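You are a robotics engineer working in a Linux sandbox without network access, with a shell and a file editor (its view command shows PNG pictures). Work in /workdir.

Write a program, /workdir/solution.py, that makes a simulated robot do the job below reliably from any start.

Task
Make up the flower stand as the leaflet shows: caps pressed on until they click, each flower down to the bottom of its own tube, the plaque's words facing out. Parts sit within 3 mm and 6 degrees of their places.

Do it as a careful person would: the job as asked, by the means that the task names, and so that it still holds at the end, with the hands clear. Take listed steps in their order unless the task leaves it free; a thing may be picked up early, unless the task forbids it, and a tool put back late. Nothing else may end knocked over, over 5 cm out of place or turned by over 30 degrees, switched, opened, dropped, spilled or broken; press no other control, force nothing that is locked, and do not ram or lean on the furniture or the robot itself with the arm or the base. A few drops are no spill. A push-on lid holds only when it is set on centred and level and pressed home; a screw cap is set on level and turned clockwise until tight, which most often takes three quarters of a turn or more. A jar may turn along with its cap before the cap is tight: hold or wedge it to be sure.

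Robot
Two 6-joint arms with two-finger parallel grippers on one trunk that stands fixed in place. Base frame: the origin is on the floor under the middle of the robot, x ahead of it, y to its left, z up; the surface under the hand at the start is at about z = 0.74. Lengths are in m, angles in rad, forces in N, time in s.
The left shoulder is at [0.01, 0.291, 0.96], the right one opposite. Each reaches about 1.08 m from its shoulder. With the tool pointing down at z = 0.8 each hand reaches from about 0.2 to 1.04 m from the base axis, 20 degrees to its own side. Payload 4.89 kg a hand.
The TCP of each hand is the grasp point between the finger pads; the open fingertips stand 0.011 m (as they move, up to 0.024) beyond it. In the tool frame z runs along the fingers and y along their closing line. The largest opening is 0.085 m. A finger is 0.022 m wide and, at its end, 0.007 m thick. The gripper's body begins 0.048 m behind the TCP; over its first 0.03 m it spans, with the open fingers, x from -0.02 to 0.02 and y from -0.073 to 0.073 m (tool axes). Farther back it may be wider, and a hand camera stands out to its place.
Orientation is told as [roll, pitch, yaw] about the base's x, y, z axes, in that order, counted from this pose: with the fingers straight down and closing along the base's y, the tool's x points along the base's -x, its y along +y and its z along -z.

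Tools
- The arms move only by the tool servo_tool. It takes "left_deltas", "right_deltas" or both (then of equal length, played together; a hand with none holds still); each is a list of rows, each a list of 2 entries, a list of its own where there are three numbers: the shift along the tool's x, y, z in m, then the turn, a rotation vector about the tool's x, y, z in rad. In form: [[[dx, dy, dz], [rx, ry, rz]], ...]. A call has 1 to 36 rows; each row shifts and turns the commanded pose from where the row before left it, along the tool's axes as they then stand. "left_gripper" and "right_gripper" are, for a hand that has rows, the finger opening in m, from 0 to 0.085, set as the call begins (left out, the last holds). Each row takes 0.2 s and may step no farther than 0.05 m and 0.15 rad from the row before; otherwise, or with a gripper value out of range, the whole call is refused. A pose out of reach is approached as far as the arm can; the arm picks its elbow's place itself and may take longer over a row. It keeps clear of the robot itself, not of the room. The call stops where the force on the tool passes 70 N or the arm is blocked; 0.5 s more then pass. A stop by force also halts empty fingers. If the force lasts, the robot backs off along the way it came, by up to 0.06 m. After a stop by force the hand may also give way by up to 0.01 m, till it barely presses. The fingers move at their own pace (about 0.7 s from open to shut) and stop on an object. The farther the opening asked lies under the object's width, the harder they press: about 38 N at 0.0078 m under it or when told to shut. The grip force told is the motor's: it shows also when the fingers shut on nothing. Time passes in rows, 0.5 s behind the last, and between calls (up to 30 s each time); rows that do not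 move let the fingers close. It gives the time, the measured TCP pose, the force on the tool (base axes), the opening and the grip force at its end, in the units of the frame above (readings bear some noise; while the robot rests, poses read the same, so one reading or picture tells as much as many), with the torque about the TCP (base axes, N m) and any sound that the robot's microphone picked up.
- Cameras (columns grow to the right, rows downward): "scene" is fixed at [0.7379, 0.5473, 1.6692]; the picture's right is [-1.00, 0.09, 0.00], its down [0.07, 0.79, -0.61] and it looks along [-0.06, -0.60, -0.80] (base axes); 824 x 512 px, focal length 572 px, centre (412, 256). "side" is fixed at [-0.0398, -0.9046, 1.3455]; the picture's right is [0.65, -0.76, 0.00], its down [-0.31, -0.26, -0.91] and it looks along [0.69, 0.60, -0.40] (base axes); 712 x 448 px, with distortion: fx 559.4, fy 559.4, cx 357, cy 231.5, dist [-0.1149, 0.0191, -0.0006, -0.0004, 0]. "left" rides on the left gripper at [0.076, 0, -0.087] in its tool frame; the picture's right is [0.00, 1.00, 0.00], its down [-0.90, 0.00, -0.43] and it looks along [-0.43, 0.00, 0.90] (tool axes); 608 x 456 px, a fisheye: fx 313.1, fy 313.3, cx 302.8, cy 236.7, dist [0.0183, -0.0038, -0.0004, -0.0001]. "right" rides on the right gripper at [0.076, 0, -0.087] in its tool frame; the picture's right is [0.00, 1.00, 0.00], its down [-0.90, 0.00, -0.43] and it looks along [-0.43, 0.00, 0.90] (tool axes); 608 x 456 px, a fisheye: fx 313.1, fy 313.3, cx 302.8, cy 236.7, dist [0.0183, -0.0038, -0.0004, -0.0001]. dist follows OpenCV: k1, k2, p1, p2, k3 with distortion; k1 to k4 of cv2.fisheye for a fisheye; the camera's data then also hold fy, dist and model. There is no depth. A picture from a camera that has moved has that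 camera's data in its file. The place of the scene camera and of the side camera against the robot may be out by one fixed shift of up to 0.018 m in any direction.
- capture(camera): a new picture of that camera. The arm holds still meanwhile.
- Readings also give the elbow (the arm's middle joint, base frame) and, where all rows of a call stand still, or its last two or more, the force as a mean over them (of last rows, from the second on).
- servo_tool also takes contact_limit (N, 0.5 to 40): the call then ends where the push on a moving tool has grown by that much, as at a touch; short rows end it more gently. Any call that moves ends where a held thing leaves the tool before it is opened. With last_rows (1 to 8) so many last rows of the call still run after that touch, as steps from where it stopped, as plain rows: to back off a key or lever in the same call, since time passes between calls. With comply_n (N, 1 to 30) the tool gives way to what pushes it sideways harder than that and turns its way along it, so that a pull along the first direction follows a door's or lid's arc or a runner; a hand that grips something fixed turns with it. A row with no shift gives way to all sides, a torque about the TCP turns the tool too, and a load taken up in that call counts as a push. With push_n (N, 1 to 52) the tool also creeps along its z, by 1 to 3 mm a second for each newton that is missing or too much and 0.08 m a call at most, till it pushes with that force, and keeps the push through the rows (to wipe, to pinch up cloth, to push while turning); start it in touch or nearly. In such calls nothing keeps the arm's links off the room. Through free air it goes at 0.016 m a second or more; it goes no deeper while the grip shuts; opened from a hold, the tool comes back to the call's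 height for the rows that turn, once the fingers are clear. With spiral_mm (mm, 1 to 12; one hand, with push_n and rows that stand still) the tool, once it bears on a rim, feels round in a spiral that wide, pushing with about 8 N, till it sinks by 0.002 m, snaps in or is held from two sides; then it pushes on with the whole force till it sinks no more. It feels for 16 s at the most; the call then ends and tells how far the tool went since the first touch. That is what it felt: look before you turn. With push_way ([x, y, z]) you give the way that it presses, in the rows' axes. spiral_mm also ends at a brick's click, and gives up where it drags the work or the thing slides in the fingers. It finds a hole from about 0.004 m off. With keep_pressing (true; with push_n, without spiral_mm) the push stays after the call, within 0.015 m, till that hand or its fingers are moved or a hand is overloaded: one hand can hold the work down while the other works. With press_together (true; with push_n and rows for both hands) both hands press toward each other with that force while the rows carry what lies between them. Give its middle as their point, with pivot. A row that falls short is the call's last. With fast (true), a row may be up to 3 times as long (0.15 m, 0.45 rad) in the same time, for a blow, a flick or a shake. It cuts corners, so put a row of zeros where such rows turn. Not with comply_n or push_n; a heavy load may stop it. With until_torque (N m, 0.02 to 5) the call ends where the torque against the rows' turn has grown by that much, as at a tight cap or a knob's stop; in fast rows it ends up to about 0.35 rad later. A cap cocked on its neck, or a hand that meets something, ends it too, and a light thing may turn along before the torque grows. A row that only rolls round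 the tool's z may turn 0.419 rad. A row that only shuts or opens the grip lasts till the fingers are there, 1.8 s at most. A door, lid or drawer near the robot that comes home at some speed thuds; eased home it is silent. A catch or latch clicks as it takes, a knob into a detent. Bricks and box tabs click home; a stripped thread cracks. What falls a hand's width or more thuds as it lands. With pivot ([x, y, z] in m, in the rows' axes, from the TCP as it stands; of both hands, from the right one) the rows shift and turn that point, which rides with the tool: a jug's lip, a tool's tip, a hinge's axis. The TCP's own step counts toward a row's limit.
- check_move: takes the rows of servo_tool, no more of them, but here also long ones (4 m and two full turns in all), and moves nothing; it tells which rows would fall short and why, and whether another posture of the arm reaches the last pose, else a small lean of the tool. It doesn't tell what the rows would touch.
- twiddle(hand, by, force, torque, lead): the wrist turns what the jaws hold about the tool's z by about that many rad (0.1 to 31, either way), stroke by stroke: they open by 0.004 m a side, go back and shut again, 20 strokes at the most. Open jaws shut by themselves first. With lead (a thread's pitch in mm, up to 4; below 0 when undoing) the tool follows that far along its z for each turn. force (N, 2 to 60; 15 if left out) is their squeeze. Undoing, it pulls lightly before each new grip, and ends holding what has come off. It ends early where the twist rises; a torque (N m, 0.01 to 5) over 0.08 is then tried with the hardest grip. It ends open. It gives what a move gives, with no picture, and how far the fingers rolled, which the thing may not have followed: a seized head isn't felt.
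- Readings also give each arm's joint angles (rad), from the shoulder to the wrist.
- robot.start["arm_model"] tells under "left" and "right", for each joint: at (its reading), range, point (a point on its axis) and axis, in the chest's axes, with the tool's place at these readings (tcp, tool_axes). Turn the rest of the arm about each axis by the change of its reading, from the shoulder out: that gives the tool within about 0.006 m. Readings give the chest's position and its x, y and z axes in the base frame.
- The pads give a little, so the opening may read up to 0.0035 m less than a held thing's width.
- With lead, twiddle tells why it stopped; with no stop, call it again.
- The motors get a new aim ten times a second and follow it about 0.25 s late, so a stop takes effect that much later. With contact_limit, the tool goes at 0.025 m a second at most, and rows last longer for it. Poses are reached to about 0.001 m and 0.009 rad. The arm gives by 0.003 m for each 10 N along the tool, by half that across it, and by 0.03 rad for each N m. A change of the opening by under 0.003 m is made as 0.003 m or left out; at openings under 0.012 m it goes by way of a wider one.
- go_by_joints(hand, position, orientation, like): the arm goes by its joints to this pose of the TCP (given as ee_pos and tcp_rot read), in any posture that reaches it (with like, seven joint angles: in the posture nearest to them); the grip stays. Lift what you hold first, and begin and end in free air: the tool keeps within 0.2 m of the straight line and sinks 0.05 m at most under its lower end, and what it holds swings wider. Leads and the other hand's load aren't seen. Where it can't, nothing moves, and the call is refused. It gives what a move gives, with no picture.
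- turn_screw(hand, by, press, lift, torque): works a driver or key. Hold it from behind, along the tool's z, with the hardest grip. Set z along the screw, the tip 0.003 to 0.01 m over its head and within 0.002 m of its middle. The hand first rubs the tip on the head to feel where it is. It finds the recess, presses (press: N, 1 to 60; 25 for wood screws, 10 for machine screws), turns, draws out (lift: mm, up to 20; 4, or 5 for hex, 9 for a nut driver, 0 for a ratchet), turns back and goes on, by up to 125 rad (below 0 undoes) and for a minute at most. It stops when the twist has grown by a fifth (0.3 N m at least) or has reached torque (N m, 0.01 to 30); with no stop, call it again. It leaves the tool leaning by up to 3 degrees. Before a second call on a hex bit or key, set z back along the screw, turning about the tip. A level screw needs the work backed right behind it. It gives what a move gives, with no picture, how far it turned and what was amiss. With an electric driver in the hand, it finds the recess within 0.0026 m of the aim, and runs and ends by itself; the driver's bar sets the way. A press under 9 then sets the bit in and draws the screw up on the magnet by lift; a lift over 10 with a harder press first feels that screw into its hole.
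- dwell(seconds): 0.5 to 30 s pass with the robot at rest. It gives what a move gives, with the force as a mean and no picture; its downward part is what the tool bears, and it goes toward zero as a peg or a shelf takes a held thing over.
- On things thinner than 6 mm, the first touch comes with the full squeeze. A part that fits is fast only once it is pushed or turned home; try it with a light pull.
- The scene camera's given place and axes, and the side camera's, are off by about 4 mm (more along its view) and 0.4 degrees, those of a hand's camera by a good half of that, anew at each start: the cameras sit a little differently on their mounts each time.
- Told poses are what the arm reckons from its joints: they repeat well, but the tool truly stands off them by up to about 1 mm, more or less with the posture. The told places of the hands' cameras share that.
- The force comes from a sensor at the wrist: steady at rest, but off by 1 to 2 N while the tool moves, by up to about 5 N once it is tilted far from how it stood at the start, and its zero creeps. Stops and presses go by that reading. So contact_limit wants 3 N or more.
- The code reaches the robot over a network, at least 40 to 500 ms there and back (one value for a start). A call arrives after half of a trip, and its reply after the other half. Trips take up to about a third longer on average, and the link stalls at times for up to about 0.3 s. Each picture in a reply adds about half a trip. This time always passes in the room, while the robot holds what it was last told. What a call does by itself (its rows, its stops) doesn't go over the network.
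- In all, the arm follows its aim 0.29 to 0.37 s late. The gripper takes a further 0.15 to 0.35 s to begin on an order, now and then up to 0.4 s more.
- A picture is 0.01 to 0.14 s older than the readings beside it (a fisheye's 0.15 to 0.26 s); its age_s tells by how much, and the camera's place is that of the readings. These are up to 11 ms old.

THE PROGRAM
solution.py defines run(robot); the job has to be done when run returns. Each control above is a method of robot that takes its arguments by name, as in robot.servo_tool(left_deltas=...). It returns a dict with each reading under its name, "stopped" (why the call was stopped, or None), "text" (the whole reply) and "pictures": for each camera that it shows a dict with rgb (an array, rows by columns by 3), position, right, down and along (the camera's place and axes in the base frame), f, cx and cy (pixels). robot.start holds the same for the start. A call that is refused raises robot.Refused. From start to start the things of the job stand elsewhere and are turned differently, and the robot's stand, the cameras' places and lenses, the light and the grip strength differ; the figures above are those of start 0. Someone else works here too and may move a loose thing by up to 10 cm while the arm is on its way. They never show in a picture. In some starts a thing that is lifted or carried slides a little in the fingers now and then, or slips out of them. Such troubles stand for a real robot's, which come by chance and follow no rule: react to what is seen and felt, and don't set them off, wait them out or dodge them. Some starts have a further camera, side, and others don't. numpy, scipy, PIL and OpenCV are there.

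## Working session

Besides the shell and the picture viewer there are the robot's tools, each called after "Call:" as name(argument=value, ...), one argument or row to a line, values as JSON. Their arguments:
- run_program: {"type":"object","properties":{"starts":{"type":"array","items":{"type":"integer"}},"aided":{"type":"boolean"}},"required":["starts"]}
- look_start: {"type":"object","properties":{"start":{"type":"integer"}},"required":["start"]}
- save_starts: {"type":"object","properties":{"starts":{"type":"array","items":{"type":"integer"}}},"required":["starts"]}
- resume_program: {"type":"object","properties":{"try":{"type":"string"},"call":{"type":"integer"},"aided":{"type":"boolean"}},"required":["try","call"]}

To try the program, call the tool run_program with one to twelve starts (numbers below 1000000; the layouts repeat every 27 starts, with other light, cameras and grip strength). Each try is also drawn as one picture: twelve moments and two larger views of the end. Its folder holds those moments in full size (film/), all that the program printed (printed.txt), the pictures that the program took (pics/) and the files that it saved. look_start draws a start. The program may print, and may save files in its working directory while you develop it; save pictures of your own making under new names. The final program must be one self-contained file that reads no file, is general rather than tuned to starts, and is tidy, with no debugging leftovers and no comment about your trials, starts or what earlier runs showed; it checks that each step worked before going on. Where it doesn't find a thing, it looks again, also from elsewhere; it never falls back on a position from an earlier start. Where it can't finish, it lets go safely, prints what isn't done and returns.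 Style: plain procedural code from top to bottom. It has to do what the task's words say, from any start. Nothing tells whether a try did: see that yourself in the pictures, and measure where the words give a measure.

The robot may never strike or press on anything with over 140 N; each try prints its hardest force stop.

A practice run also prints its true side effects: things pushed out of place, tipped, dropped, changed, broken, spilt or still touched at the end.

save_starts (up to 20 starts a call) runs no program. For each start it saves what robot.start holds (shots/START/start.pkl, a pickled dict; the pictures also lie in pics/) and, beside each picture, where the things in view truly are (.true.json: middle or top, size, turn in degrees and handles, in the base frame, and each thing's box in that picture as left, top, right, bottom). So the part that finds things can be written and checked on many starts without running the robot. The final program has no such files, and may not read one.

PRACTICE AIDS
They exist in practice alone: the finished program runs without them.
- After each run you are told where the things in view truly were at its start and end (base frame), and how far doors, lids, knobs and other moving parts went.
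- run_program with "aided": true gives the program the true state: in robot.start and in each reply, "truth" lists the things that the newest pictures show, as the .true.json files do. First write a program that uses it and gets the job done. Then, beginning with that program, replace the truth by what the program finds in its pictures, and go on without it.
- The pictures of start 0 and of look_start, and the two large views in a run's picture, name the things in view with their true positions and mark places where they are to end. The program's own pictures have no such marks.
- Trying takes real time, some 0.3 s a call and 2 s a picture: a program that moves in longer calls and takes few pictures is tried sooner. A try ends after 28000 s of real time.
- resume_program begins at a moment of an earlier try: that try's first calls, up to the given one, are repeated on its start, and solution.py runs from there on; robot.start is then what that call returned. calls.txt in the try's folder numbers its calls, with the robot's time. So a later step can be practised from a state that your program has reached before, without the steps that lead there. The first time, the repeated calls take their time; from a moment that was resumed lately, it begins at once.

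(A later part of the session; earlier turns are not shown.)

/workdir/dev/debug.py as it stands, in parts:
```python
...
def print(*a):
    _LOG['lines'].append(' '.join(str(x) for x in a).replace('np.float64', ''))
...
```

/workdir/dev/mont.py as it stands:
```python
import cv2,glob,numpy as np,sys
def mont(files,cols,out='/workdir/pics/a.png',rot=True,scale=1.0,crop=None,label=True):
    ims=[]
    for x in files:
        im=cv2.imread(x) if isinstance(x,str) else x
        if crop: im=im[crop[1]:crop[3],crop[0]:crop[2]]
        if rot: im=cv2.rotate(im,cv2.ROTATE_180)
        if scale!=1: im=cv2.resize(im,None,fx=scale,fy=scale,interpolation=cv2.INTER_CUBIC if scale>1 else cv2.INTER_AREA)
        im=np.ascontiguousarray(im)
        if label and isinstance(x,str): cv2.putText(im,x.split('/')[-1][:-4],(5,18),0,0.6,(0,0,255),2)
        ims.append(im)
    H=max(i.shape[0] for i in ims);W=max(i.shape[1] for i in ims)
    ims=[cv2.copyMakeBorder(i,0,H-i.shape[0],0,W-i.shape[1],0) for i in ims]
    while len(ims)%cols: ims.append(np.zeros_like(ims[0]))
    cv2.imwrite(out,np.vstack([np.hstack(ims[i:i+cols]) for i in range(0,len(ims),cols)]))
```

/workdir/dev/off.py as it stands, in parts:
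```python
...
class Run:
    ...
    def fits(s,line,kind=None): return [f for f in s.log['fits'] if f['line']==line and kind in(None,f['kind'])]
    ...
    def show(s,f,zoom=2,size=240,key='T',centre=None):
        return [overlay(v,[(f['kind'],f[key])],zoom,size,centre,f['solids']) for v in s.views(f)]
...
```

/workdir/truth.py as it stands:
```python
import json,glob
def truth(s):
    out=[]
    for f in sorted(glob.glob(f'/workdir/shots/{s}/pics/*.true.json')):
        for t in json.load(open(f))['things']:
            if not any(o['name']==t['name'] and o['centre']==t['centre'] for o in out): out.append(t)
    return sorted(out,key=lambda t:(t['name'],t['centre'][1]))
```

Call:
run_program(
  starts=[62,66,46,47,48,49,50,43],
)

```text
start 62: the program ran to its end; ended at 1233 s after 726 calls; force stops 0; side effects: none; picture: runs/042_start62/film.png
truly, at the start (base frame, m): slate stand base middle [0.696, -0.02, 0.752], turned -91.0 degrees; stand post middle [0.713, 0.45, 0.78], turned 82.0 degrees; stand post middle [0.838, -0.055, 0.78], turned -126.0 degrees; top rail middle [0.608, -0.03, 0.746], turned -90.0 degrees; water tube middle [0.839, 0.408, 0.805], turned -87.0 degrees; short rose middle [0.754, -0.391, 0.752], turned -179.0 degrees; water tube middle [0.843, 0.348, 0.805], turned -87.0 degrees; short daisy middle [0.632, -0.461, 0.754], turned -77.0 degrees; water tube middle [0.846, 0.288, 0.805], turned -87.0 degrees; short gerbera middle [0.931, -0.338, 0.755], turned 6.0 degrees; water tube middle [0.85, 0.228, 0.805], turned -87.0 degrees; short carnation middle [0.598, -0.23, 0.755], turned 97.0 degrees; gift plaque middle [0.684, -0.301, 0.772], turned -81.0 degrees; tube cap middle [0.83, 0.148, 0.747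], turned 111.0 degrees; tube cap middle [0.601, 0.167, 0.747], turned 88.0 degrees; tube cap middle [0.509, -0.075, 0.747], turned 60.0 degrees
truly, at the end (base frame, m): slate stand base middle [0.696, -0.02, 0.752], turned -91.0 degrees; stand post middle [0.707, 0.116, 0.79], turned 89.0 degrees; stand post middle [0.702, -0.157, 0.79], turned -91.0 degrees; top rail middle [0.705, -0.021, 0.822], turned -91.0 degrees; water tube middle [0.705, 0.01, 0.806], turned -153.0 degrees; short rose middle [0.707, 0.073, 0.845], turned 132.0 degrees; water tube middle [0.704, -0.114, 0.805], turned -117.0 degrees; short daisy middle [0.703, 0.009, 0.851], turned 101.0 degrees; water tube middle [0.705, -0.051, 0.806], turned -88.0 degrees; short gerbera middle [0.704, -0.051, 0.832], turned 31.0 degrees; water tube middle [0.706, 0.073, 0.805], turned -73.0 degrees; short carnation middle [0.702, -0.115, 0.862], turned 112.0 degrees; gift plaque middle [0.667, -0.02, 0.774], turned -91.0 degrees; tube cap middle [0.703, -0.114, 0.861], turned 26.0 degrees; tube cap middle [0.705, -0.051, 0.861], turned 76.0 degrees; tube cap middle [0.706, 0.073, 0.861], turned 65.0 degrees
placed 16 cpu 134 MB 323 |

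start 66: the program ran to its end; ended at 1480 s after 923 calls; force stops 0; side effects: none; picture: runs/042_start66/film.png
truly, at the start (base frame, m): slate stand base middle [0.703, -0.087, 0.752], turned -85.0 degrees; stand post middle [0.826, 0.02, 0.78], turned 112.0 degrees; stand post middle [0.542, 0.33, 0.78], turned 23.0 degrees; top rail middle [0.604, -0.093, 0.746], turned -89.0 degrees; water tube middle [0.855, 0.297, 0.805], turned -93.0 degrees; short rose middle [0.524, -0.44, 0.752], turned -69.0 degrees; water tube middle [0.852, 0.237, 0.805], turned -93.0 degrees; short daisy middle [0.898, -0.598, 0.754], turned 98.0 degrees; water tube middle [0.849, 0.177, 0.805], turned -93.0 degrees; short gerbera middle [0.816, -0.122, 0.755], turned 69.0 degrees; water tube middle [0.845, 0.117, 0.805], turned -93.0 degrees; short carnation middle [0.708, -0.555, 0.754], turned 146.0 degrees; gift plaque middle [0.683, -0.349, 0.772], turned -77.0 degrees; tube cap middle [0.506, -0.136, 0.747], turned 4.0 degrees; tube cap middle [0.478, 0.104, 0.747], turned -139.0 degrees; tube cap middle [0.679, 0.115, 0.747], turned -178.0 degrees
truly, at the end (base frame, m): slate stand base middle [0.703, -0.087, 0.752], turned -85.0 degrees; stand post middle [0.724, -0.223, 0.79], turned 95.0 degrees; stand post middle [0.7, 0.05, 0.79], turned 95.0 degrees; top rail middle [0.712, -0.086, 0.822], turned -85.0 degrees; water tube middle [0.703, 0.006, 0.805], turned -147.0 degrees; short rose middle [0.524, -0.44, 0.752], turned -69.0 degrees; water tube middle [0.719, -0.178, 0.805], turned -57.0 degrees; short daisy middle [0.898, -0.598, 0.754], turned 98.0 degrees; water tube middle [0.714, -0.117, 0.805], turned -70.0 degrees; short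 gerbera middle [0.816, -0.122, 0.755], turned 69.0 degrees; water tube middle [0.709, -0.055, 0.805], turned -62.0 degrees; short carnation middle [0.708, -0.555, 0.754], turned 146.0 degrees; gift plaque middle [0.674, -0.089, 0.774], turned -85.0 degrees; tube cap middle [0.703, 0.006, 0.861], turned 19.0 degrees; tube cap middle [0.53, -0.171, 0.747], turned -165.0 degrees; tube cap middle [0.679, 0.115, 0.747], turned -178.0 degrees
placed 10 cpu 186 MB 369 | TROUBLE stopped in row 5 (left hand): the held thing left the tool | TROUBLE the tube does not go in | TROUBLE the right hand met something | TROUBLE the base is not where it was | TROUBLE the cap cannot go in as it is held | TROUBLE the base was not found | TROUBLE the base was not found | TROUBLE the base was not found | TROUBLE the base was not found | Not done: cap, cap, gerbera, rose, daisy, carnation

start 46: the program ran to its end; ended at 1265 s after 720 calls; force stops 0; side effects: none; picture: runs/042_start46/film.png
truly, at the start (base frame, m): slate stand base middle [0.66, -0.071, 0.752], turned -90.0 degrees; stand post middle [0.919, 0.184, 0.78], turned -53.0 degrees; stand post middle [0.692, 0.405, 0.78], turned -28.0 degrees; top rail middle [0.452, -0.108, 0.746], turned 110.0 degrees; water tube middle [0.799, 0.331, 0.805], turned -98.0 degrees; short rose middle [0.745, -0.044, 0.753], turned -30.0 degrees; water tube middle [0.791, 0.272, 0.805], turned -98.0 degrees; short daisy middle [0.871, -0.537, 0.754], turned -175.0 degrees; water tube middle [0.782, 0.212, 0.805], turned -98.0 degrees; short gerbera middle [0.707, -0.457, 0.755], turned 70.0 degrees; water tube middle [0.774, 0.153, 0.805], turned -98.0 degrees; short carnation middle [0.547, -0.361, 0.754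], turned -29.0 degrees; gift plaque middle [0.633, -0.36, 0.772], turned -90.0 degrees; tube cap middle [0.62, 0.207, 0.747], turned -35.0 degrees; tube cap middle [0.815, -0.05, 0.747], turned -41.0 degrees; tube cap middle [0.574, 0.31, 0.747], turned -19.0 degrees
truly, at the end (base frame, m): slate stand base middle [0.66, -0.071, 0.752], turned -90.0 degrees; stand post middle [0.667, -0.208, 0.79], turned -90.0 degrees; stand post middle [0.669, 0.066, 0.79], turned -90.0 degrees; top rail middle [0.668, -0.071, 0.822], turned 90.0 degrees; water tube middle [0.669, 0.021, 0.805], turned -145.0 degrees; short rose middle [0.668, 0.022, 0.845], turned 148.0 degrees; water tube middle [0.667, -0.163, 0.805], turned -134.0 degrees; short daisy middle [0.666, -0.04, 0.851], turned 77.0 degrees; water tube middle [0.667, -0.102, 0.805], turned -159.0 degrees; short gerbera middle [0.666, -0.101, 0.832], turned 17.0 degrees; water tube middle [0.668, -0.04, 0.805], turned -83.0 degrees; short carnation middle [0.668, -0.163, 0.862], turned -88.0 degrees; gift plaque middle [0.63, -0.071, 0.774], turned -90.0 degrees; tube cap middle [0.667, -0.102, 0.861], turned -52.0 degrees; tube cap middle [0.667, -0.163, 0.861], turned -66.0 degrees; tube cap middle [0.669, 0.021, 0.861], turned -50.0 degrees
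placed 16 cpu 130 MB 323 |

start 47: the program ran to its end; ended at 1318 s after 792 calls; force stops 0; side effects: none; picture: runs/042_start47/film.png
truly, at the start (base frame, m): slate stand base middle [0.722, -0.023, 0.752], turned -93.0 degrees; stand post middle [0.529, 0.199, 0.78], turned -19.0 degrees; stand post middle [0.718, 0.404, 0.78], turned 78.0 degrees; top rail middle [0.586, -0.072, 0.746], turned -94.0 degrees; water tube middle [0.844, 0.382, 0.805], turned -94.0 degrees; short rose middle [0.849, -0.051, 0.775], turned -79.0 degrees; water tube middle [0.839, 0.322, 0.805], turned -94.0 degrees; short daisy middle [0.79, -0.551, 0.754], turned -124.0 degrees; water tube middle [0.835, 0.263, 0.805], turned -94.0 degrees; short gerbera middle [0.568, -0.275, 0.755], turned -97.0 degrees; water tube middle [0.83, 0.203, 0.805], turned -94.0 degrees; short carnation middle [0.817, -0.158, 0.754], turned 129.0 degrees; gift plaque middle [0.726, -0.322, 0.772], turned -63.0 degrees; tube cap middle [0.671, 0.299, 0.747], turned -36.0 degrees; tube cap middle [0.647, 0.431, 0.747], turned 18.0 degrees; tube cap middle [0.974, 0.26, 0.747], turned -100.0 degrees
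truly, at the end (base frame, m): slate stand base middle [0.722, -0.023, 0.752], turned -93.0 degrees; stand post middle [0.722, -0.16, 0.79], turned -93.0 degrees; stand post middle [0.738, 0.113, 0.79], turned 87.0 degrees; top rail middle [0.73, -0.024, 0.822], turned -93.0 degrees; water tube middle [0.735, 0.07, 0.806], turned -142.0 degrees; short rose middle [0.735, 0.069, 0.845], turned -40.0 degrees; water tube middle [0.732, 0.007, 0.805], turned -142.0 degrees; short daisy middle [0.731, 0.005, 0.851], turned 101.0 degrees; water tube middle [0.727, -0.054, 0.806], turned -157.0 degrees; short gerbera middle [0.726, -0.055, 0.832], turned -11.0 degrees; water tube middle [0.725, -0.116, 0.806], turned -125.0 degrees; short carnation middle [0.725, -0.118, 0.862], turned 178.0 degrees; gift plaque middle [0.692, -0.021, 0.774], turned -93.0 degrees; tube cap middle [0.735, 0.07, 0.861], turned -54.0 degrees; tube cap middle [0.732, 0.007, 0.861], turned -94.0 degrees; tube cap middle [0.725, -0.116, 0.861], turned -120.0 degrees
placed 16 cpu 137 MB 365 | TROUBLE the rail is not where it was seen

start 48: the program ran to its end; ended at 2824 s after 1197 calls; force stops 0; side effects: none; picture: runs/042_start48/film.png
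truly, at the start (base frame, m): slate stand base middle [0.655, -0.087, 0.752], turned -91.0 degrees; stand post middle [0.893, 0.335, 0.78], turned 64.0 degrees; stand post middle [0.498, 0.31, 0.78], turned 101.0 degrees; top rail middle [0.468, -0.174, 0.746], turned -116.0 degrees; water tube middle [0.782, 0.321, 0.805], turned -89.0 degrees; short rose middle [0.902, -0.399, 0.752], turned 8.0 degrees; water tube middle [0.783, 0.261, 0.805], turned -89.0 degrees; short daisy middle [0.871, -0.572, 0.754], turned -74.0 degrees; water tube middle [0.783, 0.201, 0.805], turned -89.0 degrees; short gerbera middle [0.596, -0.556, 0.755], turned 56.0 degrees; water tube middle [0.784, 0.141, 0.805], turned -89.0 degrees; short carnation middle [0.526, -0.349, 0.754], turned 177.0 degrees; gift plaque middle [0.68, -0.343, 0.772], turned -63.0 degrees; tube cap middle [0.76, -0.02, 0.747], turned 160.0 degrees; tube cap middle [0.654, 0.347, 0.747], turned 87.0 degrees; tube cap middle [0.388, 0.035, 0.747], turned 12.0 degrees
truly, at the end (base frame, m): slate stand base middle [0.655, -0.087, 0.752], turned -91.0 degrees; stand post middle [0.665, 0.05, 0.79], turned 90.0 degrees; stand post middle [0.662, -0.224, 0.79], turned 90.0 degrees; top rail middle [0.664, -0.087, 0.822], turned -91.0 degrees; water tube middle [0.665, 0.005, 0.805], turned -165.0 degrees; short rose middle [0.666, 0.005, 0.845], turned 74.0 degrees; water tube middle [0.662, -0.18, 0.806], turned -137.0 degrees; short daisy middle [0.663, -0.056, 0.851], turned 103.0 degrees; water tube middle [0.664, -0.119, 0.805], turned -73.0 degrees; short gerbera middle [0.665, -0.119, 0.832], turned 138.0 degrees; water tube middle [0.664, -0.056, 0.805], turned -72.0 degrees; short carnation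 middle [0.663, -0.181, 0.862], turned 152.0 degrees; gift plaque middle [0.625, -0.087, 0.774], turned -91.0 degrees; tube cap middle [0.662, -0.18, 0.861], turned 0.0 degrees; tube cap middle [0.664, -0.056, 0.861], turned 54.0 degrees; tube cap middle [0.665, 0.005, 0.861], turned -7.0 degrees
placed 16 cpu 254 MB 362 | TROUBLE the post does not go in | TROUBLE the post does not go in | TROUBLE the base is not where it was | TROUBLE the base is not where it was | TROUBLE the base is not where it was | TROUBLE the base is not where it was

start 49: the program ran to its end; ended at 1197 s after 756 calls; force stops 0; side effects: none; picture: runs/042_start49/film.png
truly, at the start (base frame, m): slate stand base middle [0.734, 0.051, 0.752], turned -91.0 degrees; stand post middle [0.573, 0.418, 0.78], turned -71.0 degrees; stand post middle [0.789, 0.492, 0.78], turned -127.0 degrees; top rail middle [0.595, -0.015, 0.746], turned -92.0 degrees; water tube middle [0.845, 0.401, 0.805], turned -91.0 degrees; short rose middle [0.971, -0.309, 0.753], turned -98.0 degrees; water tube middle [0.843, 0.341, 0.805], turned -91.0 degrees; short daisy middle [0.859, -0.521, 0.754], turned 118.0 degrees; water tube middle [0.842, 0.281, 0.805], turned -91.0 degrees; short gerbera middle [0.926, -0.394, 0.755], turned 58.0 degrees; water tube middle [0.84, 0.221, 0.805], turned -91.0 degrees; short carnation middle [0.619, -0.218, 0.754], turned 153.0 degrees; gift plaque middle [0.706, -0.258, 0.772], turned -56.0 degrees; tube cap middle [0.823, 0.13, 0.747], turned 61.0 degrees; tube cap middle [0.966, 0.283, 0.747], turned 169.0 degrees; tube cap middle [0.462, 0.044, 0.747], turned -27.0 degrees
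truly, at the end (base frame, m): slate stand base middle [0.734, 0.051, 0.752], turned -91.0 degrees; stand post middle [0.745, 0.188, 0.79], turned -91.0 degrees; stand post middle [0.739, -0.086, 0.79], turned -91.0 degrees; top rail middle [0.742, 0.051, 0.822], turned -91.0 degrees; water tube middle [0.742, 0.081, 0.805], turned -123.0 degrees; short rose middle [0.743, 0.145, 0.845], turned -127.0 degrees; water tube middle [0.744, 0.144, 0.805], turned -154.0 degrees; short daisy middle [0.742, 0.079, 0.851], turned 130.0 degrees; water tube middle [0.74, -0.042, 0.805], turned -124.0 degrees; short gerbera middle [0.74, 0.019, 0.832], turned -20.0 degrees; water tube middle [0.741, 0.02, 0.805], turned -61.0 degrees; short carnation middle [0.742, -0.043, 0.862], turned 166.0 degrees; gift plaque middle [0.704, 0.052, 0.774], turned -91.0 degrees; tube cap middle [0.74, -0.042, 0.861], turned -174.0 degrees; tube cap middle [0.741, 0.02, 0.861], turned -161.0 degrees; tube cap middle [0.744, 0.144, 0.861], turned -1.0 degrees
placed 16 cpu 138 MB 318 |

start 50: the program ran to its end; ended at 1303 s after 765 calls; force stops 0; side effects: none; picture: runs/042_start50/film.png
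truly, at the start (base frame, m): slate stand base middle [0.75, 0.089, 0.752], turned -104.0 degrees; stand post middle [0.879, 0.202, 0.78], turned -84.0 degrees; stand post middle [0.666, 0.583, 0.78], turned -165.0 degrees; top rail middle [0.569, -0.1, 0.746], turned -79.0 degrees; water tube middle [0.896, 0.467, 0.805], turned -96.0 degrees; short rose middle [0.983, -0.282, 0.752], turned 148.0 degrees; water tube middle [0.889, 0.408, 0.805], turned -96.0 degrees; short daisy middle [0.853, -0.442, 0.754], turned 99.0 degrees; water tube middle [0.883, 0.348, 0.805], turned -96.0 degrees; short gerbera middle [0.909, 0.088, 0.755], turned -100.0 degrees; water tube middle [0.876, 0.288, 0.805], turned -96.0 degrees; short carnation middle [0.728, -0.368, 0.754], turned 45.0 degrees; gift plaque middle [0.744, -0.184, 0.772], turned -53.0 degrees; tube cap middle [0.579, 0.269, 0.747], turned 16.0 degrees; tube cap middle [0.787, 0.48, 0.747], turned -34.0 degrees; tube cap middle [0.516, 0.19, 0.747], turned -65.0 degrees
truly, at the end (base frame, m): slate stand base middle [0.75, 0.089, 0.752], turned -104.0 degrees; stand post middle [0.725, -0.046, 0.79], turned -104.0 degrees; stand post middle [0.79, 0.22, 0.79], turned 76.0 degrees; top rail middle [0.758, 0.087, 0.822], turned -104.0 degrees; water tube middle [0.781, 0.178, 0.805], turned -137.0 degrees; short rose middle [0.781, 0.179, 0.845], turned 123.0 degrees; water tube middle [0.765, 0.117, 0.805], turned -140.0 degrees; short daisy middle [0.764, 0.117, 0.851], turned 86.0 degrees; water tube middle [0.75, 0.057, 0.805], turned -135.0 degrees; short gerbera middle [0.749, 0.056, 0.832], turned -11.0 degrees; water tube middle [0.735, -0.004, 0.805], turned -110.0 degrees; short carnation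 middle [0.736, -0.005, 0.862], turned 151.0 degrees; gift plaque middle [0.721, 0.096, 0.774], turned -104.0 degrees; tube cap middle [0.765, 0.117, 0.861], turned -13.0 degrees; tube cap middle [0.781, 0.178, 0.861], turned -58.0 degrees; tube cap middle [0.75, 0.057, 0.861], turned -78.0 degrees
placed 16 cpu 123 MB 325 |

start 43: the program ran to its end; ended at 1342 s after 744 calls; force stops 0; side effects: none; picture: runs/042_start43/film.png
truly, at the start (base frame, m): slate stand base middle [0.508, 0.092, 0.752], turned 178.0 degrees; stand post middle [0.617, 0.199, 0.78], turned 112.0 degrees; stand post middle [0.772, 0.471, 0.78], turned 149.0 degrees; top rail middle [0.452, -0.128, 0.746], turned -96.0 degrees; water tube middle [0.719, 0.392, 0.805], turned -85.0 degrees; short rose middle [0.825, -0.341, 0.752], turned 151.0 degrees; water tube middle [0.724, 0.332, 0.805], turned -85.0 degrees; short daisy middle [0.546, -0.408, 0.754], turned -74.0 degrees; water tube middle [0.73, 0.273, 0.805], turned -85.0 degrees; short gerbera middle [0.709, -0.119, 0.755], turned 161.0 degrees; water tube middle [0.735, 0.213, 0.805], turned -85.0 degrees; short carnation middle [0.724, 0.063, 0.754], turned -10.0 degrees; gift plaque middle [0.55, -0.148, 0.772], turned -105.0 degrees; tube cap middle [0.549, 0.241, 0.747], turned -160.0 degrees; tube cap middle [0.552, 0.329, 0.747], turned 5.0 degrees; tube cap middle [0.479, 0.187, 0.747], turned 1.0 degrees
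truly, at the end (base frame, m): slate stand base middle [0.508, 0.092, 0.752], turned 178.0 degrees; stand post middle [0.371, 0.088, 0.79], turned -2.0 degrees; stand post middle [0.644, 0.08, 0.79], turned -2.0 degrees; top rail middle [0.508, 0.084, 0.822], turned 178.0 degrees; water tube middle [0.414, 0.087, 0.805], turned -132.0 degrees; short rose middle [0.6, 0.081, 0.845], turned 138.0 degrees; water tube middle [0.476, 0.085, 0.805], turned -89.0 degrees; short daisy middle [0.54, 0.082, 0.851], turned -158.0 degrees; water tube middle [0.539, 0.083, 0.805], turned -74.0 degrees; short gerbera middle [0.477, 0.086, 0.832], turned 149.0 degrees; water tube middle [0.6, 0.081, 0.805], turned -73.0 degrees; short carnation middle [0.414, 0.086, 0.862], turned 180.0 degrees; gift plaque middle [0.509, 0.122, 0.774], turned 178.0 degrees; tube cap middle [0.6, 0.081, 0.861], turned 124.0 degrees; tube cap middle [0.539, 0.083, 0.861], turned -2.0 degrees; tube cap middle [0.476, 0.085, 0.861], turned 33.0 degrees
placed 16 cpu 137 MB 317 |
```

```bash
cd /workdir; grep -v "  base \[" runs/042_start66/log.txt | sed 's/  */ /g' | cut -c1-130 | sed -n '/FILL 7/,$p' | head -150
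```

```text
117 FILL 7 tube call 367 t 645
118 look tube 0.55 [0.7 6.3]
119 plan left 0.2 [0.851 0.24 0.864] 13 0.049 [0. 0. 1.]
120 there 76 0.71
121 grip 25.6 39.2
122 put 15 0
124 mate 0.73 [-0.7, -0.6]
125 measure 0.68 [ 2.4 -0.3 -0.1] [ -4.2 -44.2 0.1]
127 mate 0.75 [-0.8, -0.7]
128 measure 0.7 [-0.2 0.2 -0.3] [ 1.2 28.2 -0. ]
129 lower True 75.8 [1.2, 0.7, 2.4] 25.3
130 lower True 75.8 [0.9, 0.7, 3.2] 25.3
132 mate 0.75 [-0.6, -0.7]
133 measure 0.68 [ 0.1 0.1 -0.3] [ 2.4 -11.2 -0. ]
134 lower True 75.7 [0.8, 0.8, 2.3] 25.3
135 lower True 75.7 [1.3, 0.5, 2.4] 25.3
137 mate 0.74 [-0.6, -0.8]
138 measure 0.76 [-0.1 -0.3 -0.2] [-3.7 8.1 0. ]
139 lower True 78.3 [0.9, 0.1, 1.7] 25.3
140 lower True 78.2 [1.2, 0.5, 1.9] 25.3
142 mate 0.74 [-0.6, -0.8]
143 measure 0.81 [0.2 0.1 0. ] [ 2. -4.4 -0. ]
144 lower True 75.3 [0.8, 0.4, 2.3] 25.3
145 lower True 75.3 [1.0, 0.3, 2.4] 25.3
147 mate 0.74 [-0.7, -0.8]
148 measure 0.74 [-0. 0.2 -0.1] [-0.6 -0.2 0. ]
149 lower True 77.8 [1.2, 1.0, 1.1] 25.3
150 lower True 75.4 [1.3, 0.9, 2.1] 25.3
152 mate 0.75 [-0.5, -0.9]
153 measure 0.78 [-1. 0. 0.5] [ 0.3 5.4 -0. ]
154 lower True 76.0 [1.1, 0.4, 1.9] 25.3
155 lower True 76.1 [1.5, 0.4, 2.4] 25.3
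157 mate 0.73 [-0.6, -0.7]
158 measure 0.78 [ 0.5 0. -0.9] [-0.4 -3.1 0. ]
159 lower True 75.0 [0.9, 0.9, 1.8] 25.3
160 lower True 75.0 [0.9, 0.7, 1.9] 25.3
161 TROUBLE the tube does not go in
162 FILL 7 tube call 494 t 808
163 put 14 0
165 mate 0.76 [-0.7, -0.8]
166 measure 0.75 [-0.4 -0.2 1.3] [ 3.5 -8.2 -0.1]
168 mate 0.74 [-0.5, -0.7]
169 measure 0.71 [ 0.3 0.1 -1.1] [-3.6 11.7 0.1]
170 lower True 11.4 [1.0, 1.0, 2.0] 25.3
171 spiral it sank and bears again, or is held from
172 lower False 0.4 [0.5, 1.0, 6.4] 25.3
174 seated [(0.61), (0.44), (0.45)] [0.7 0.5 0.2] 0.4
176 seated [(0.75), (0.44), (0.44)] [-0.3 -0.2 0.7] 0.2
177 FILL 8 cap call 523 t 873
178 look cap 0.94 [ 0.3 17. ]
179 plan right 0.04 [ 0.507 -0.136 0.766] 1 0.055 [0. 0. 1.]
180 there 71 0.89
181 grip 16.3 36.9
182 put 0 0
184 mate 0.64 [-0.3, -0.4]
186 mate 0.61 [-0.7, -0.7]
187 measure 0.78 [ 0.3 -0.2 1.1] [ 0.4 -8.3 -0. ]
188 lower True 2.3 [0.7, 0.7, 0.9] 30.4
189 press True [0.5, 1.3, 0.9]
191 seated [(0.93), (0.3), (0.46)] [ 0.3 -0.7 0.2] 0.4
192 FILL 9 cap call 562 t 930
193 look cap 0.9 [ 0.9 10.7]
194 plan left 0.04 [0.57 0.191 0.768] 1 0.055 [0. 0. 1.]
195 there 71 0.89
196 grip 16.3 39.0
197 put 0 0
199 mate 0.73 [-0.6, 0.5]
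201 mate 0.64 [-0.1, 0.5]
202 measure 0.82 [-0.2 -0. -1.4] [ 0.1 -14.6 -0. ]
203 lower True 1.8 [1.0, 0.3, 1.8] 30.1
204 press True [0.6, 0.2, 25.8]
206 seated [(0.91), (0.36), (0.4)] [-0. 0.4 0.4] 0.5
207 FILL 10 cap call 601 t 985
208 look cap 0.94 [ 1.6 14.1]
209 plan right 0.04 [0.478 0.104 0.766] 0 0.055 [0. 0. 1.]
210 there 71 0.85
211 grip 16.3 38.8
212 put 0 0
214 mate 0.56 [0.3, -0.4]
216 mate 0.44 [-0.7, -0.3]
217 measure 0.69 [ 0.5 -0.1 -1.2] [ 0.1 -0.7 -0. ]
218 lower True 8.2 [-0.2, 0.6, 0.7] 30.1
219 lower True 8.2 [0.2, 0.8, 1.3] 30.1
221 mate 0.09 [-0.5, 0.3]
222 measure 0.67 [ 1.2 -0. -1.9] [-0.3 -2.4 0. ]
223 lower True 6.8 [-0.2, 1.3, 1.5] 30.1
224 lower True 6.9 [0.0, 1.4, 1.9] 30.1
226 mate 0.13 [0.4, -0.5]
227 measure 0.49 [ 2.7 0.5 -3.1] [-0.1 13.3 -0. ]
228 lower True 5.0 [-0.1, 1.0, 0.6] 30.1
229 lower True 5.0 [0.0, 1.4, 0.5] 30.1
231 mate 0.07 [-0.5, -0.6]
232 measure 0.42 [ 1.5 -0.7 -2. ] [-0.2 38.9 -0. ]
233 lower True 5.3 [0.0, 0.0, 0.8] 30.1
234 lower True 5.2 [0.4, 0.4, 1.8] 30.1
236 mate 0.18 [-0.3, -0.3]
237 measure 0.48 [-7.2 -0.3 8.4] [ 0.1 -43.9 0. ]
238 TROUBLE the right hand met something
239 put down [ 0.501 -0.169 0.766] 0
240 short 4.9 10 [-0.1, 0.7, -0.3]
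241 short 5.7 9 [0.8, 0.0, 0.5]
242 missing []
243 FILL 10 cap call 701 t 1122
244 look cap 0.93 [ 0.3 13.3]
245 plan right 0.04 [ 0.5 -0.17 0.766] 1 0.055 [0. 0. 1.]
246 there 71 0.85
247 grip 16.3 38.7
248 put 0 0
250 TROUBLE the base is not where it was
251 short 84.6 5 [0.1, 0.9, -1.2]
252 FILL 10 cap call 741 t 1186
253 TROUBLE the cap cannot go in as it is held
254 put down [ 0.53 -0.17 0.766] 0
255 short 57.6 2 [1.0, 1.0, 0.6]
256 TROUBLE the base was not found
257 missing ['gerbera']
258 short 4.5 5 [0.9, 0.2, 0.3]
259 short 3.3 5 [0.7, 1.5, -1.3]
260 TROUBLE the base was not found
261 TROUBLE the base was not found
262 missing ['gerbera']
263 short 3.7 3 [1.2, 0.2, 0.1]
264 TROUBLE the base was not found
265 Not done: cap, cap, gerbera, rose, daisy, carnation
```

View /workdir/runs/042_start66/film.png

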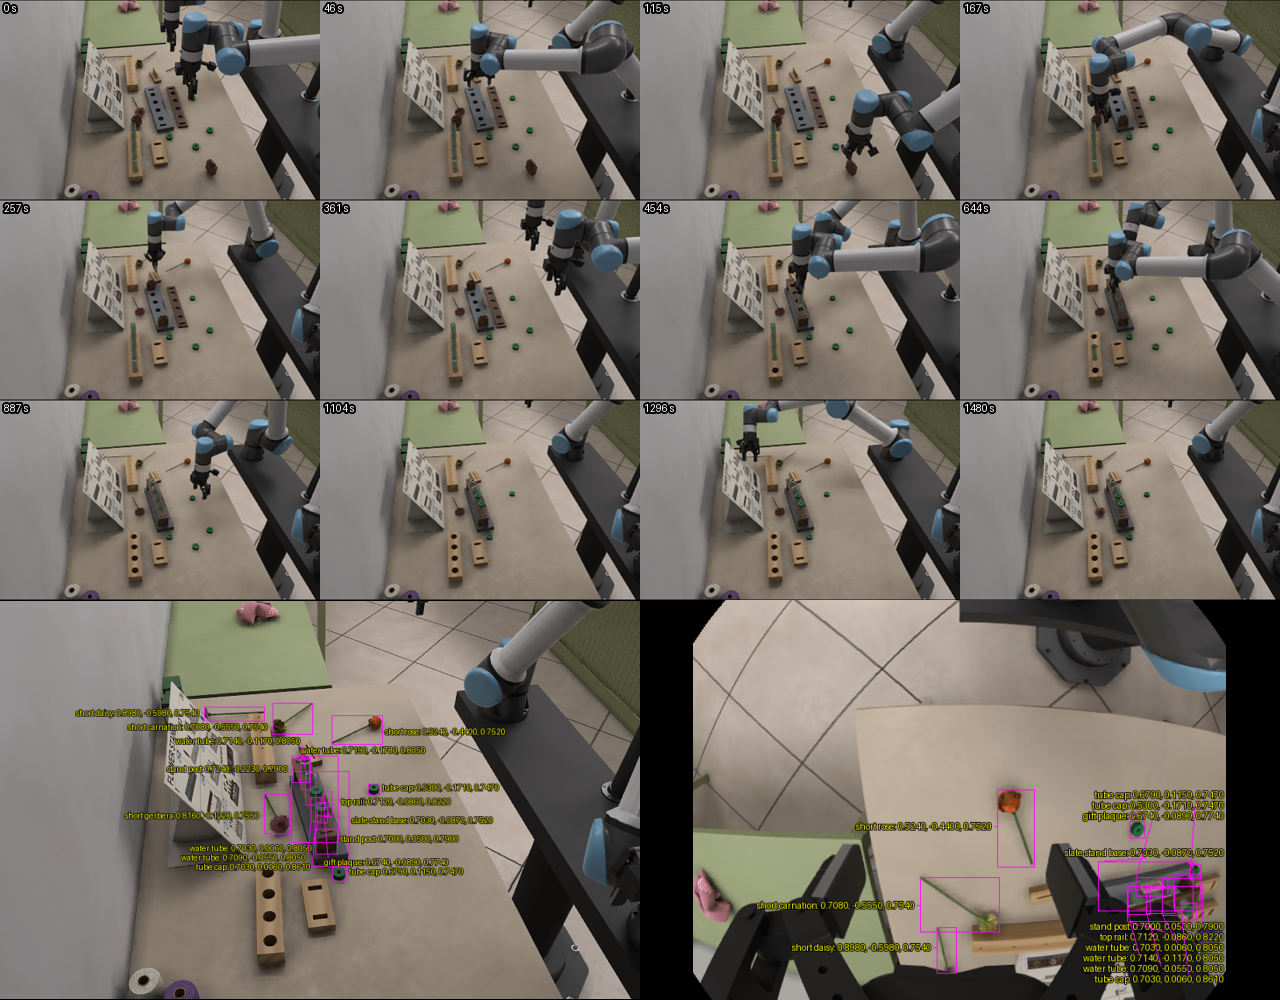

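```bash
cd /workdir; ls -la --time-style=full-iso runs/042_start*/log.txt | cut -c30-; sed 's/  */ /g' runs/042_start66/log.txt | cut -c1-130 | sed -n '/FILL 9/,$p' | grep -n "base\|TROUBLE\|FILL"; echo; sed 's/  */ /g' runs/042_start48/log.txt | cut -c1-120 | sed -n '1,150p'
```

```text
0 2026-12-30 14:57:13.000756827 +0000 runs/042_start43/log.txt
4 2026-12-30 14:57:07.091138499 +0000 runs/042_start46/log.txt
1 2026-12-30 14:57:44.815022041 +0000 runs/042_start47/log.txt
6 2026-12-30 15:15:35.169747012 +0000 runs/042_start48/log.txt
2 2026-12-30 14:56:46.128549088 +0000 runs/042_start49/log.txt
3 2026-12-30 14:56:14.558269800 +0000 runs/042_start50/log.txt
0 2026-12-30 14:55:46.531061911 +0000 runs/042_start62/log.txt
6 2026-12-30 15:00:31.602515709 +0000 runs/042_start66/log.txt
1:192 FILL 9 cap call 562 t 930
7:198 base [((0.87), [-0.5, -0.5, 1.3]), ((0.96), [-0.2, -0.4, -0.9])]
9:200 base [((0.8), [0.1, -0.1, 1.6]), ((0.96), [0.4, -0.4, -0.7])]
14:205 base [((0.86), [-0.1, -0.2, 1.7]), ((0.96), [0.2, -0.1, -0.5])]
16:207 FILL 10 cap call 601 t 985
22:213 base [((0.78), [0.2, 0.1, 1.3]), ((0.91), [-0.0, 0.3, 0.2])]
24:215 base [((0.78), [0.4, 0.2, 1.0]), ((0.82), [-0.2, 0.2, 0.8])]
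29:220 base [((0.8), [0.8, 0.4, 1.3]), ((0.89), [-0.3, -0.1, 1.3])]
34:225 base [((0.68), [1.8, -0.8, 1.4]), ((0.94), [-0.2, -0.3, 2.5])]
39:230 base [((0.65), [2.6, -0.3, 0.2]), ((0.85), [-1.3, -1.0, 4.0])]
44:235 base [((0.63), [-2.9, -0.3, 1.4]), ((0.37), [-1.4, 0.4, 0.0])]
47:238 TROUBLE the right hand met something
52:243 FILL 10 cap call 701 t 1122
58:249 base [((0.45), [-0.5, -0.6, 0.2]), ((0.0), [0.0, 0.0, 0.0])]
59:250 TROUBLE the base is not where it was
61:252 FILL 10 cap call 741 t 1186
62:253 TROUBLE the cap cannot go in as it is held
65:256 TROUBLE the base was not found
69:260 TROUBLE the base was not found
70:261 TROUBLE the base was not found
73:264 TROUBLE the base was not found

0 missing []
1 missing []
2 FILL 0 post call 41 t 85
3 look post 0.86 [ 0.5 21.9]
4 plan left 0.42 [0.498 0.311 0.802] 14 0.072 [0. 0. 1.]
5 there 100 0.88
6 grip 48.1 37.1
7 put 15 0
8 base [((0.58), [0.5, 0.4, -0.1]), ((0.82), [0.1, 0.1, -0.6])]
9 measure 0.89 [-0.3 -0.5 0.8] [ -2.8 -24.6 0.4]
10 base [((0.58), [0.7, 0.5, -0.2]), ((0.82), [0.1, -0.0, -0.5])]
11 measure 0.89 [-0.2 0. -0.1] [ 0.2 -1.4 0.5]
12 lower True 15.4 [-0.1, -1.7, 0.9] 48.1
13 spiral 
14 lower True 15.6 [-0.2, -2.6, 1.0] 48.1
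15 spiral 
16 lower True 15.3 [-0.2, -2.0, 1.2] 48.1
17 base [((0.56), [0.8, 0.6, -0.2]), ((0.83), [0.1, -0.0, -0.5])]
18 measure 0.85 [0.2 0.1 0.1] [-0.1 3.5 -0.1]
19 lower True 15.7 [0.5, -1.1, 0.4] 48.1
20 spiral 
21 lower True 15.5 [-0.3, -1.2, 1.7] 48.1
22 spiral 
23 lower True 15.6 [0.2, -1.9, 1.5] 48.1
24 base [((0.6), [0.8, 0.6, 0.0]), ((0.84), [0.2, -0.0, -0.5])]
25 measure 0.88 [ 0.1 -0.2 -0.1] [ 1. -2.3 -1.4]
26 lower True 15.4 [-0.3, -2.2, 0.5] 48.1
27 spiral 
28 lower True 15.5 [0.6, -1.9, 0.8] 48.1
29 spiral 
30 lower True 15.5 [-0.2, -1.8, 0.6] 48.1
31 base [((0.57), [0.5, 0.4, -0.3]), ((0.83), [0.2, -0.0, -0.5])]
32 measure 0.9 [-0.2 0.2 -0.1] [-1.7 -3.8 2.7]
33 lower True 15.4 [0.6, -1.0, 0.7] 48.1
34 spiral 
35 lower True 15.4 [0.4, -0.7, 2.1] 48.1
36 spiral 
37 lower True 15.4 [0.2, -1.8, 0.8] 48.1
38 base [((0.58), [0.6, 0.4, -0.2]), ((0.85), [0.1, -0.1, -0.5])]
39 measure 0.92 [ 0. -0. 0.2] [ 1.7 -1.4 -2.4]
40 lower True 15.7 [0.0, -1.6, 0.4] 48.1
41 spiral 
42 lower True 15.6 [-0.3, -1.7, 0.9] 48.1
43 spiral 
44 lower True 15.5 [-0.1, -2.6, 1.5] 48.1
45 base [((0.59), [0.6, 0.6, -0.3]), ((0.83), [0.1, -0.1, -0.5])]
46 measure 0.89 [ 0.3 0.1 -0.2] [-0.2 3.1 0.2]
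47 lower True 15.4 [-0.8, -1.7, 1.0] 48.1
48 spiral 
49 lower True 15.4 [-0.3, -1.8, 0.7] 48.1
50 spiral 
51 lower True 15.3 [-1.3, -1.4, 0.6] 48.1
52 base [((0.58), [0.6, 0.5, -0.1]), ((0.83), [0.1, -0.1, -0.5])]
53 measure 0.91 [-0.1 -0.1 0.3] [ -1.2 -13.6 0.7]
54 lower True 15.5 [0.0, -1.7, -0.3] 48.1
55 spiral 
56 lower True 15.4 [-0.1, -1.3, -0.1] 48.1
57 spiral 
58 lower True 15.3 [-0.3, -1.3, 0.8] 48.1
59 TROUBLE the post does not go in
60 put down [0.499 0.19 0.8 ] 13
61 missing []
62 FILL 0 post call 202 t 605
63 short 3.3 2 [1.0, 0.8, 1.3]
64 look post 0.94 [0.3 9.6]
65 plan right 0.18 [0.499 0.187 0.807] 16 0.042 [0. 0. 1.]
66 there 86 0.91
67 grip 18.1 36.9
68 put 15 0
69 base [((0.51), [0.8, 0.3, -0.7]), ((0.61), [0.2, 0.1, -0.3])]
70 measure 0.81 [-0.3 0. 1. ] [13.7 -4.2 -1.3]
71 base [((0.5), [0.6, 0.4, -0.9]), ((0.64), [0.1, 0.2, -0.4])]
72 measure 0.86 [ 0.1 0.1 -0. ] [-0.1 3.2 -0.5]
73 lower True 15.7 [1.1, 0.2, -0.6] 18.1
74 spiral 
75 lower True 15.3 [0.9, 0.6, 0.6] 18.1
76 spiral 
77 lower True 15.3 [1.8, 0.5, 0.5] 18.1
78 base [((0.51), [0.5, 0.1, -0.9]), ((0.61), [-0.1, -0.1, -0.4])]
79 measure 0.93 [0.1 0.2 0. ] [9.7 2.6 1.2]
80 lower True 15.2 [0.9, 0.1, 1.1] 18.1
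81 spiral 
82 lower True 15.3 [1.1, -0.1, 0.9] 18.1
83 spiral 
84 lower True 15.2 [0.2, 1.1, 0.0] 18.1
85 base [((0.51), [0.7, 0.2, -0.9]), ((0.61), [0.0, -0.2, -0.5])]
86 measure 0.91 [-0.4 0.1 0.5] [7.4 1.7 0.5]
87 lower True 15.4 [0.7, 0.4, -0.3] 18.1
88 spiral 
89 lower True 15.5 [0.8, 0.7, -0.3] 18.1
90 spiral 
91 lower True 15.5 [1.6, 0.5, 0.1] 18.1
92 base [((0.51), [0.6, 0.3, -0.9]), ((0.62), [-0.2, -0.0, -0.3])]
93 measure 0.9 [ 0.3 0.3 -0.1] [10.6 -2.8 -0.6]
94 lower True 15.4 [0.4, 0.4, -0.5] 18.1
95 spiral 
96 lower True 15.1 [0.4, 0.7, -0.1] 18.1
97 spiral 
98 lower True 15.1 [1.2, 1.1, -0.1] 18.1
99 base [((0.51), [0.8, 0.4, -0.9]), ((0.65), [0.2, 0.3, -0.7])]
100 measure 0.88 [ 0.1 -0.2 0.1] [11. 1.7 1.8]
101 lower True 15.2 [0.3, 0.6, -0.4] 18.1
102 spiral 
103 lower True 15.1 [1.1, 0.5, 0.4] 18.1
104 spiral 
105 lower True 15.1 [1.3, 1.1, 0.8] 18.1
106 base [((0.51), [0.6, 0.0, -0.9]), ((0.65), [-0.0, -0.2, -0.4])]
107 measure 0.88 [-0. 0.3 -0. ] [ 7.8 -1.4 -1.1]
108 lower True 15.0 [0.5, 1.3, -0.7] 18.1
109 spiral 
110 lower True 15.2 [0.3, 0.3, 0.1] 18.1
111 spiral 
112 lower True 15.1 [1.2, 1.1, 0.1] 18.1
113 base [((0.52), [0.6, 0.2, -0.9]), ((0.63), [-0.1, 0.4, -0.5])]
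114 measure 0.91 [ 0.2 -0.2 0.1] [ 7.2 0.4 -0.8]
115 lower True 15.1 [0.3, 1.7, -0.4] 18.1
116 spiral 
117 lower True 14.9 [1.2, 1.2, 0.3] 18.1
118 spiral 
119 lower True 15.0 [0.3, -0.1, -0.5] 18.1
120 TROUBLE the post does not go in
121 put down [0.5 0.186 0.805] 18
122 missing []
123 FILL 0 post call 347 t 1090
124 look post 0.94 [0.4 9.5]
125 plan right 0.21 [0.5 0.187 0.807] 16 0.042 [0. 0. 1.]
126 there 61 0.86
127 grip 18.1 36.7
128 put 15 0
129 short 4.4 5 [-1.3, -2.8, 1.3]
130 base [((0.42), [0.5, 0.2, -1.0]), ((0.47), [0.2, 0.2, -0.5])]
131 TROUBLE the base is not where it was
132 put down [0.5 0.187 0.806] 15
133 missing []
134 FILL 0 post call 403 t 1228
135 look post 0.89 [0.4 8.7]
136 plan right 0.21 [0.5 0.186 0.807] 15 0.042 [0. 0. 1.]
137 there 60 0.83
138 grip 18.1 36.5
139 put 15 0
140 base [((0.43), [0.6, 0.6, -0.8]), ((0.47), [0.1, 0.3, -0.4])]
141 TROUBLE the base is not where it was
142 FILL 0 post call 443 t 1331
143 put 15 0
144 base [((0.41), [0.2, 0.1, -0.7]), ((0.42), [-0.2, 0.2, 0.1])]
145 TROUBLE the base is not where it was
146 FILL 0 post call 463 t 1368
147 put 15 0
148 base [((0.4), [0.3, 0.0, -0.7]), ((0.42), [-0.2, -0.1, -0.3])]
149 TROUBLE the base is not where it was
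```

```bash
cd /workdir; cat dev/off.py
```

```text
import sys,glob,pickle,time,json; sys.path.insert(0,'/workdir'); sys.path.insert(0,'/workdir/dev')
for _f in sorted(glob.glob('/workdir/src/*.py')): exec(compile(open(_f).read(),_f,'exec'),globals())
from truth import truth
from mont import mont
np.set_printoptions(suppress=True,precision=2,linewidth=200)
def told(c):
    return frame(c['position'],c['along'],c['down'])
def reset():
    S.clear(); S['mount']={h:np.eye(4) for h in HANDS}; S['tints']={h:[] for h in HANDS}
def logviews(run):
    reset(); LOG,tr=pickle.load(open(run+'/log.pkl','rb'))
    f=[x for x in sorted(glob.glob(run+'/pics/*.png')) if '/000' not in x]; V=[]
    off={h:np.mean([l['tcp'][:3,3]-(told(l['cam'])@inv(MOUNT))[:3,3] for l in LOG if l['hand']==h],0) for h in HANDS}
    for l,x in zip(LOG,f):
        l['cam']['rgb']=cv2.imread(x)[:,:,::-1].copy(); T=shift(*off[l['hand']])@told(l['cam'])@inv(MOUNT)
        v=make_view(l['hand'],l['cam'],T,[(T,hand_boxes(0.085)[:-1])]); v['tag']=l['tag']; V.append(v)
    return V
def fileview(x,w=0.085):
    c=json.load(open(x[:-4]+'.json')); c['rgb']=cv2.imread(x)[:,:,::-1].copy(); T=told(c)@inv(MOUNT)
    return make_view('left' if 'left' in x else 'right',c,T,[(T,hand_boxes(w)[:-1])])
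PAL={'grey':(170,150,150),'table':(200,200,200),'paper':(255,255,255),'slate':(200,120,60),'warm':(60,180,230),'walnut':(20,50,110),'glass':(200,255,150),'rubber':(0,160,0),'stem':(0,255,0),'rose':(0,100,255),'daisy':(255,0,200),'gerbera':(120,0,255),'carnation':(0,220,180)}
def labels(v):
    im=np.zeros_like(v['rgb']); im[colour_mask(v,'usable')>0]=(90,90,90)
    for n,c in PAL.items(): im[colour_mask(v,n)>0]=c
    return im
def bgr(v): return np.ascontiguousarray(v['rgb'][:,:,::-1])
def overlay(v,items,zoom=3,size=160,centre=None,solids=()):
    im=cv2.resize((255*(bgr(v)/255.)**0.75).astype(np.uint8),None,fx=zoom,fy=zoom,interpolation=cv2.INTER_CUBIC)
    for kind,T in items:
        r=find_edges(v,SHAPES[kind],T,1.5,False,solids)
        if not len(r): continue
        for p,ok in zip(project(v,r[:,:3]),np.abs(r[:,6])<r[:,7]): cv2.circle(im,tuple(((p+.5)*zoom-.5).round().astype(int).tolist()),1,(0,255,255) if ok else (0,0,255),-1)
    if size is None: return im
    c=project(v,np.array(items[0][1][:3,3] if centre is None else centre,float))*zoom
    return cv2.getRectSubPix(im,(int(size*zoom),int(size*zoom)),tuple(map(float,c)))
class Run:
    def __init__(s,run):
        s.run=glob.glob('/workdir/runs/'+run+'*')[0]; s.log=pickle.load(open(s.run+'/log.pkl','rb')); s.cache={}
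        s.files=sorted([x for x in glob.glob(s.run+'/pics/*.png') if not x.split('/')[-1].startswith('000_')],key=lambda x:int(x.split('/')[-1].split('_')[0])); reset(); S['mount']=s.log['state']['mount']
    def view(s,i,tool=None):
        if i not in s.cache:
            l=s.log['views'][i]; S['tints'][l['hand']]=list(l['tints'])
            s.cache[i]=make_view(l['hand'],dict(l['cam'],rgb=cv2.imread(s.files[i])[:,:,::-1].copy()),l['tool'],l['solids']); s.cache[i]['id']=i
        return s.cache[i] if tool is None else dict(s.cache[i],tool=tool)
    def fits(s,line,kind=None): return [f for f in s.log['fits'] if f['line']==line and kind in(None,f['kind'])]
    def views(s,f): S['mount']=dict(f['mount']); return [s.view(*a) for a in f['views']]
    def show(s,f,zoom=2,size=240,key='T',centre=None):
        return [overlay(v,[(f['kind'],f[key])],zoom,size,centre,f['solids']) for v in s.views(f)]
    def state(s,call=None):
        d=s.log['state'] if call is None else s.log['snaps'][call]; S.update(d); S['tried']=[]; n=np.prod(CELLS); S['empty']=np.unpackbits(d['empty'])[:n].reshape(CELLS)>0; S['seen']=np.unpackbits(d['seen'])[:n].reshape(CELLS)*2; gather_obstacles()
def moves(R,a,b):
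    for m in R.log['moves']:
        if a<=m['line']<=b:
            S['reading']=m['r']
            for h in HANDS:
                if m['rows'][h]:
                    M=measured(h); D=inv(m['aim'][h])@M
                    print(m['call'],'L%d'%m['line'],h[0],m['rows'][h],M[:3,3].round(4)*1e3,'miss',((M-m['aim'][h])[:3,3]*1e3).round(1),(rotvec(D)*1e3).round(),'F',reading(h,'force'),'w%.1f'%(opening(h)*1e3),m['opts'] or '',(m['r']['stopped'] or '')[:150])
```

```bash
cd /workdir; sed 's/  */ /g' runs/042_start48/log.txt | cut -c1-120 | sed -n '150,185p'; cat > /tmp/a.py <<'EOF'
exec(open('/workdir/dev/off.py').read())
R=Run('042_start48')
for f in R.log['fits']:
    if f['kind']=='base' and f['line'] in (0,1,8,61,69,122,130,133,150,151,152,153,154,155,156,157,158,159,160): print(f['line'],round(f['support'],2),f['T'][:3,3]*1e3,np.degrees(np.arctan2(f['T'][1,0],f['T'][0,0])).round(2),len(f['views']))
ims=[]
for l in (8,69,130):
    for f in R.fits(l,'base'): ims+=R.show(f,1.5,None)
mont(ims,3)
EOF
python /tmp/a.py
```

```text
149 TROUBLE the base is not where it was
150 put down [0.5 0.187 0.806] 15
151 missing []
152 FILL 0 post call 498 t 1441
153 short 3.6 7 [-0.1, 1.3, 0.0]
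154 look post 0.85 [ 0.5 11.9]
155 plan left 0.02 [0.893 0.335 0.808] 0 0.042 [0. 0. 1.]
156 there 84 0.89
157 grip 18.1 36.8
158 put 0 0
159 base [((0.99), [-0.1, 0.6, 0.4]), ((0.98), [0.1, 0.3, -0.7])]
160 measure 0.93 [ 0.6 0.4 -0.2] [-5.6 -1.9 -2.4]
161 base [((0.99), [0.3, -0.1, 0.6]), ((0.97), [0.2, -0.2, -0.7])]
162 measure 0.87 [-0.5 -0.8 0.8] [15.7 2. 1.7]
163 lower True 1.2 [-1.7, -0.9, 0.2] 18.1
164 base [((0.99), [-0.2, -0.1, 0.5]), ((0.97), [-0.1, -0.1, -0.8])]
165 seated [(0.84), (0.62), (0.51)] [0.1 0.3 0.3] 0.2
166 FILL 1 post call 536 t 1517
167 short 3.6 10 [0.9, 1.2, 0.5]
168 look post 0.92 [0.3 6.8]
169 plan right 0.18 [0.499 0.187 0.807] 16 0.042 [0. 0. 1.]
170 there 86 0.92
171 grip 18.1 36.7
172 put 15 0
173 base [((0.89), [-0.0, 0.5, -0.2]), ((0.99), [-0.2, -0.0, 0.0])]
174 measure 0.8 [ 0.1 -0.1 0.4] [19.5 -0.3 -1.6]
175 base [((0.88), [0.1, 0.5, -0.3]), ((0.99), [-0.3, -0.1, -0.1])]
176 measure 0.81 [-0.2 0.4 -0.2] [-2.6 1.2 1.6]
177 lower True 0.6 [0.9, 1.2, -0.3] 18.1
178 base [((0.84), [0.4, 0.6, -0.4]), ((0.99), [0.3, 0.1, -0.3])]
179 seated [(0.88), (0.65), (0.5)] [0.1 0.1 0.3] 0.4
180 FILL 2 plaque call 579 t 1596
181 look plaque 0.79 [0.8 7.6]
182 plan right 0.06 [ 0.68 -0.343 0.801] 0 0.027 [0. 0. 1.]
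183 there 60 0.82
184 grip 3.0 31.8
0 0.47 [656.36 -87.6  764.99] 89.47 5
0 0.57 [654.02 -87.37 765.45] 89.47 6
1 0.59 [654.8  -87.02 764.66] 89.42 6
8 0.58 [655.31 -86.64 764.56] 89.42 1
8 0.82 [654.94 -86.94 764.09] 89.43 1
61 0.57 [654.58 -87.37 764.68] 89.45 6
69 0.51 [655.36 -87.09 763.94] 89.37 1
69 0.61 [654.74 -87.29 764.4 ] 89.42 1
122 0.58 [654.64 -87.31 764.71] 89.39 6
130 0.42 [655.14 -87.14 763.69] 89.44 1
130 0.47 [654.86 -87.08 764.24] 89.46 1
133 0.56 [654.6  -87.38 764.67] 89.46 6
151 0.55 [654.73 -87.38 764.61] 89.43 6
151 0.92 [654.86 -87.45 764.33] -90.57 5
159 0.99 [654.77 -86.88 764.68] -90.51 1
159 0.98 [654.94 -87.12 763.61] -90.66 1
```

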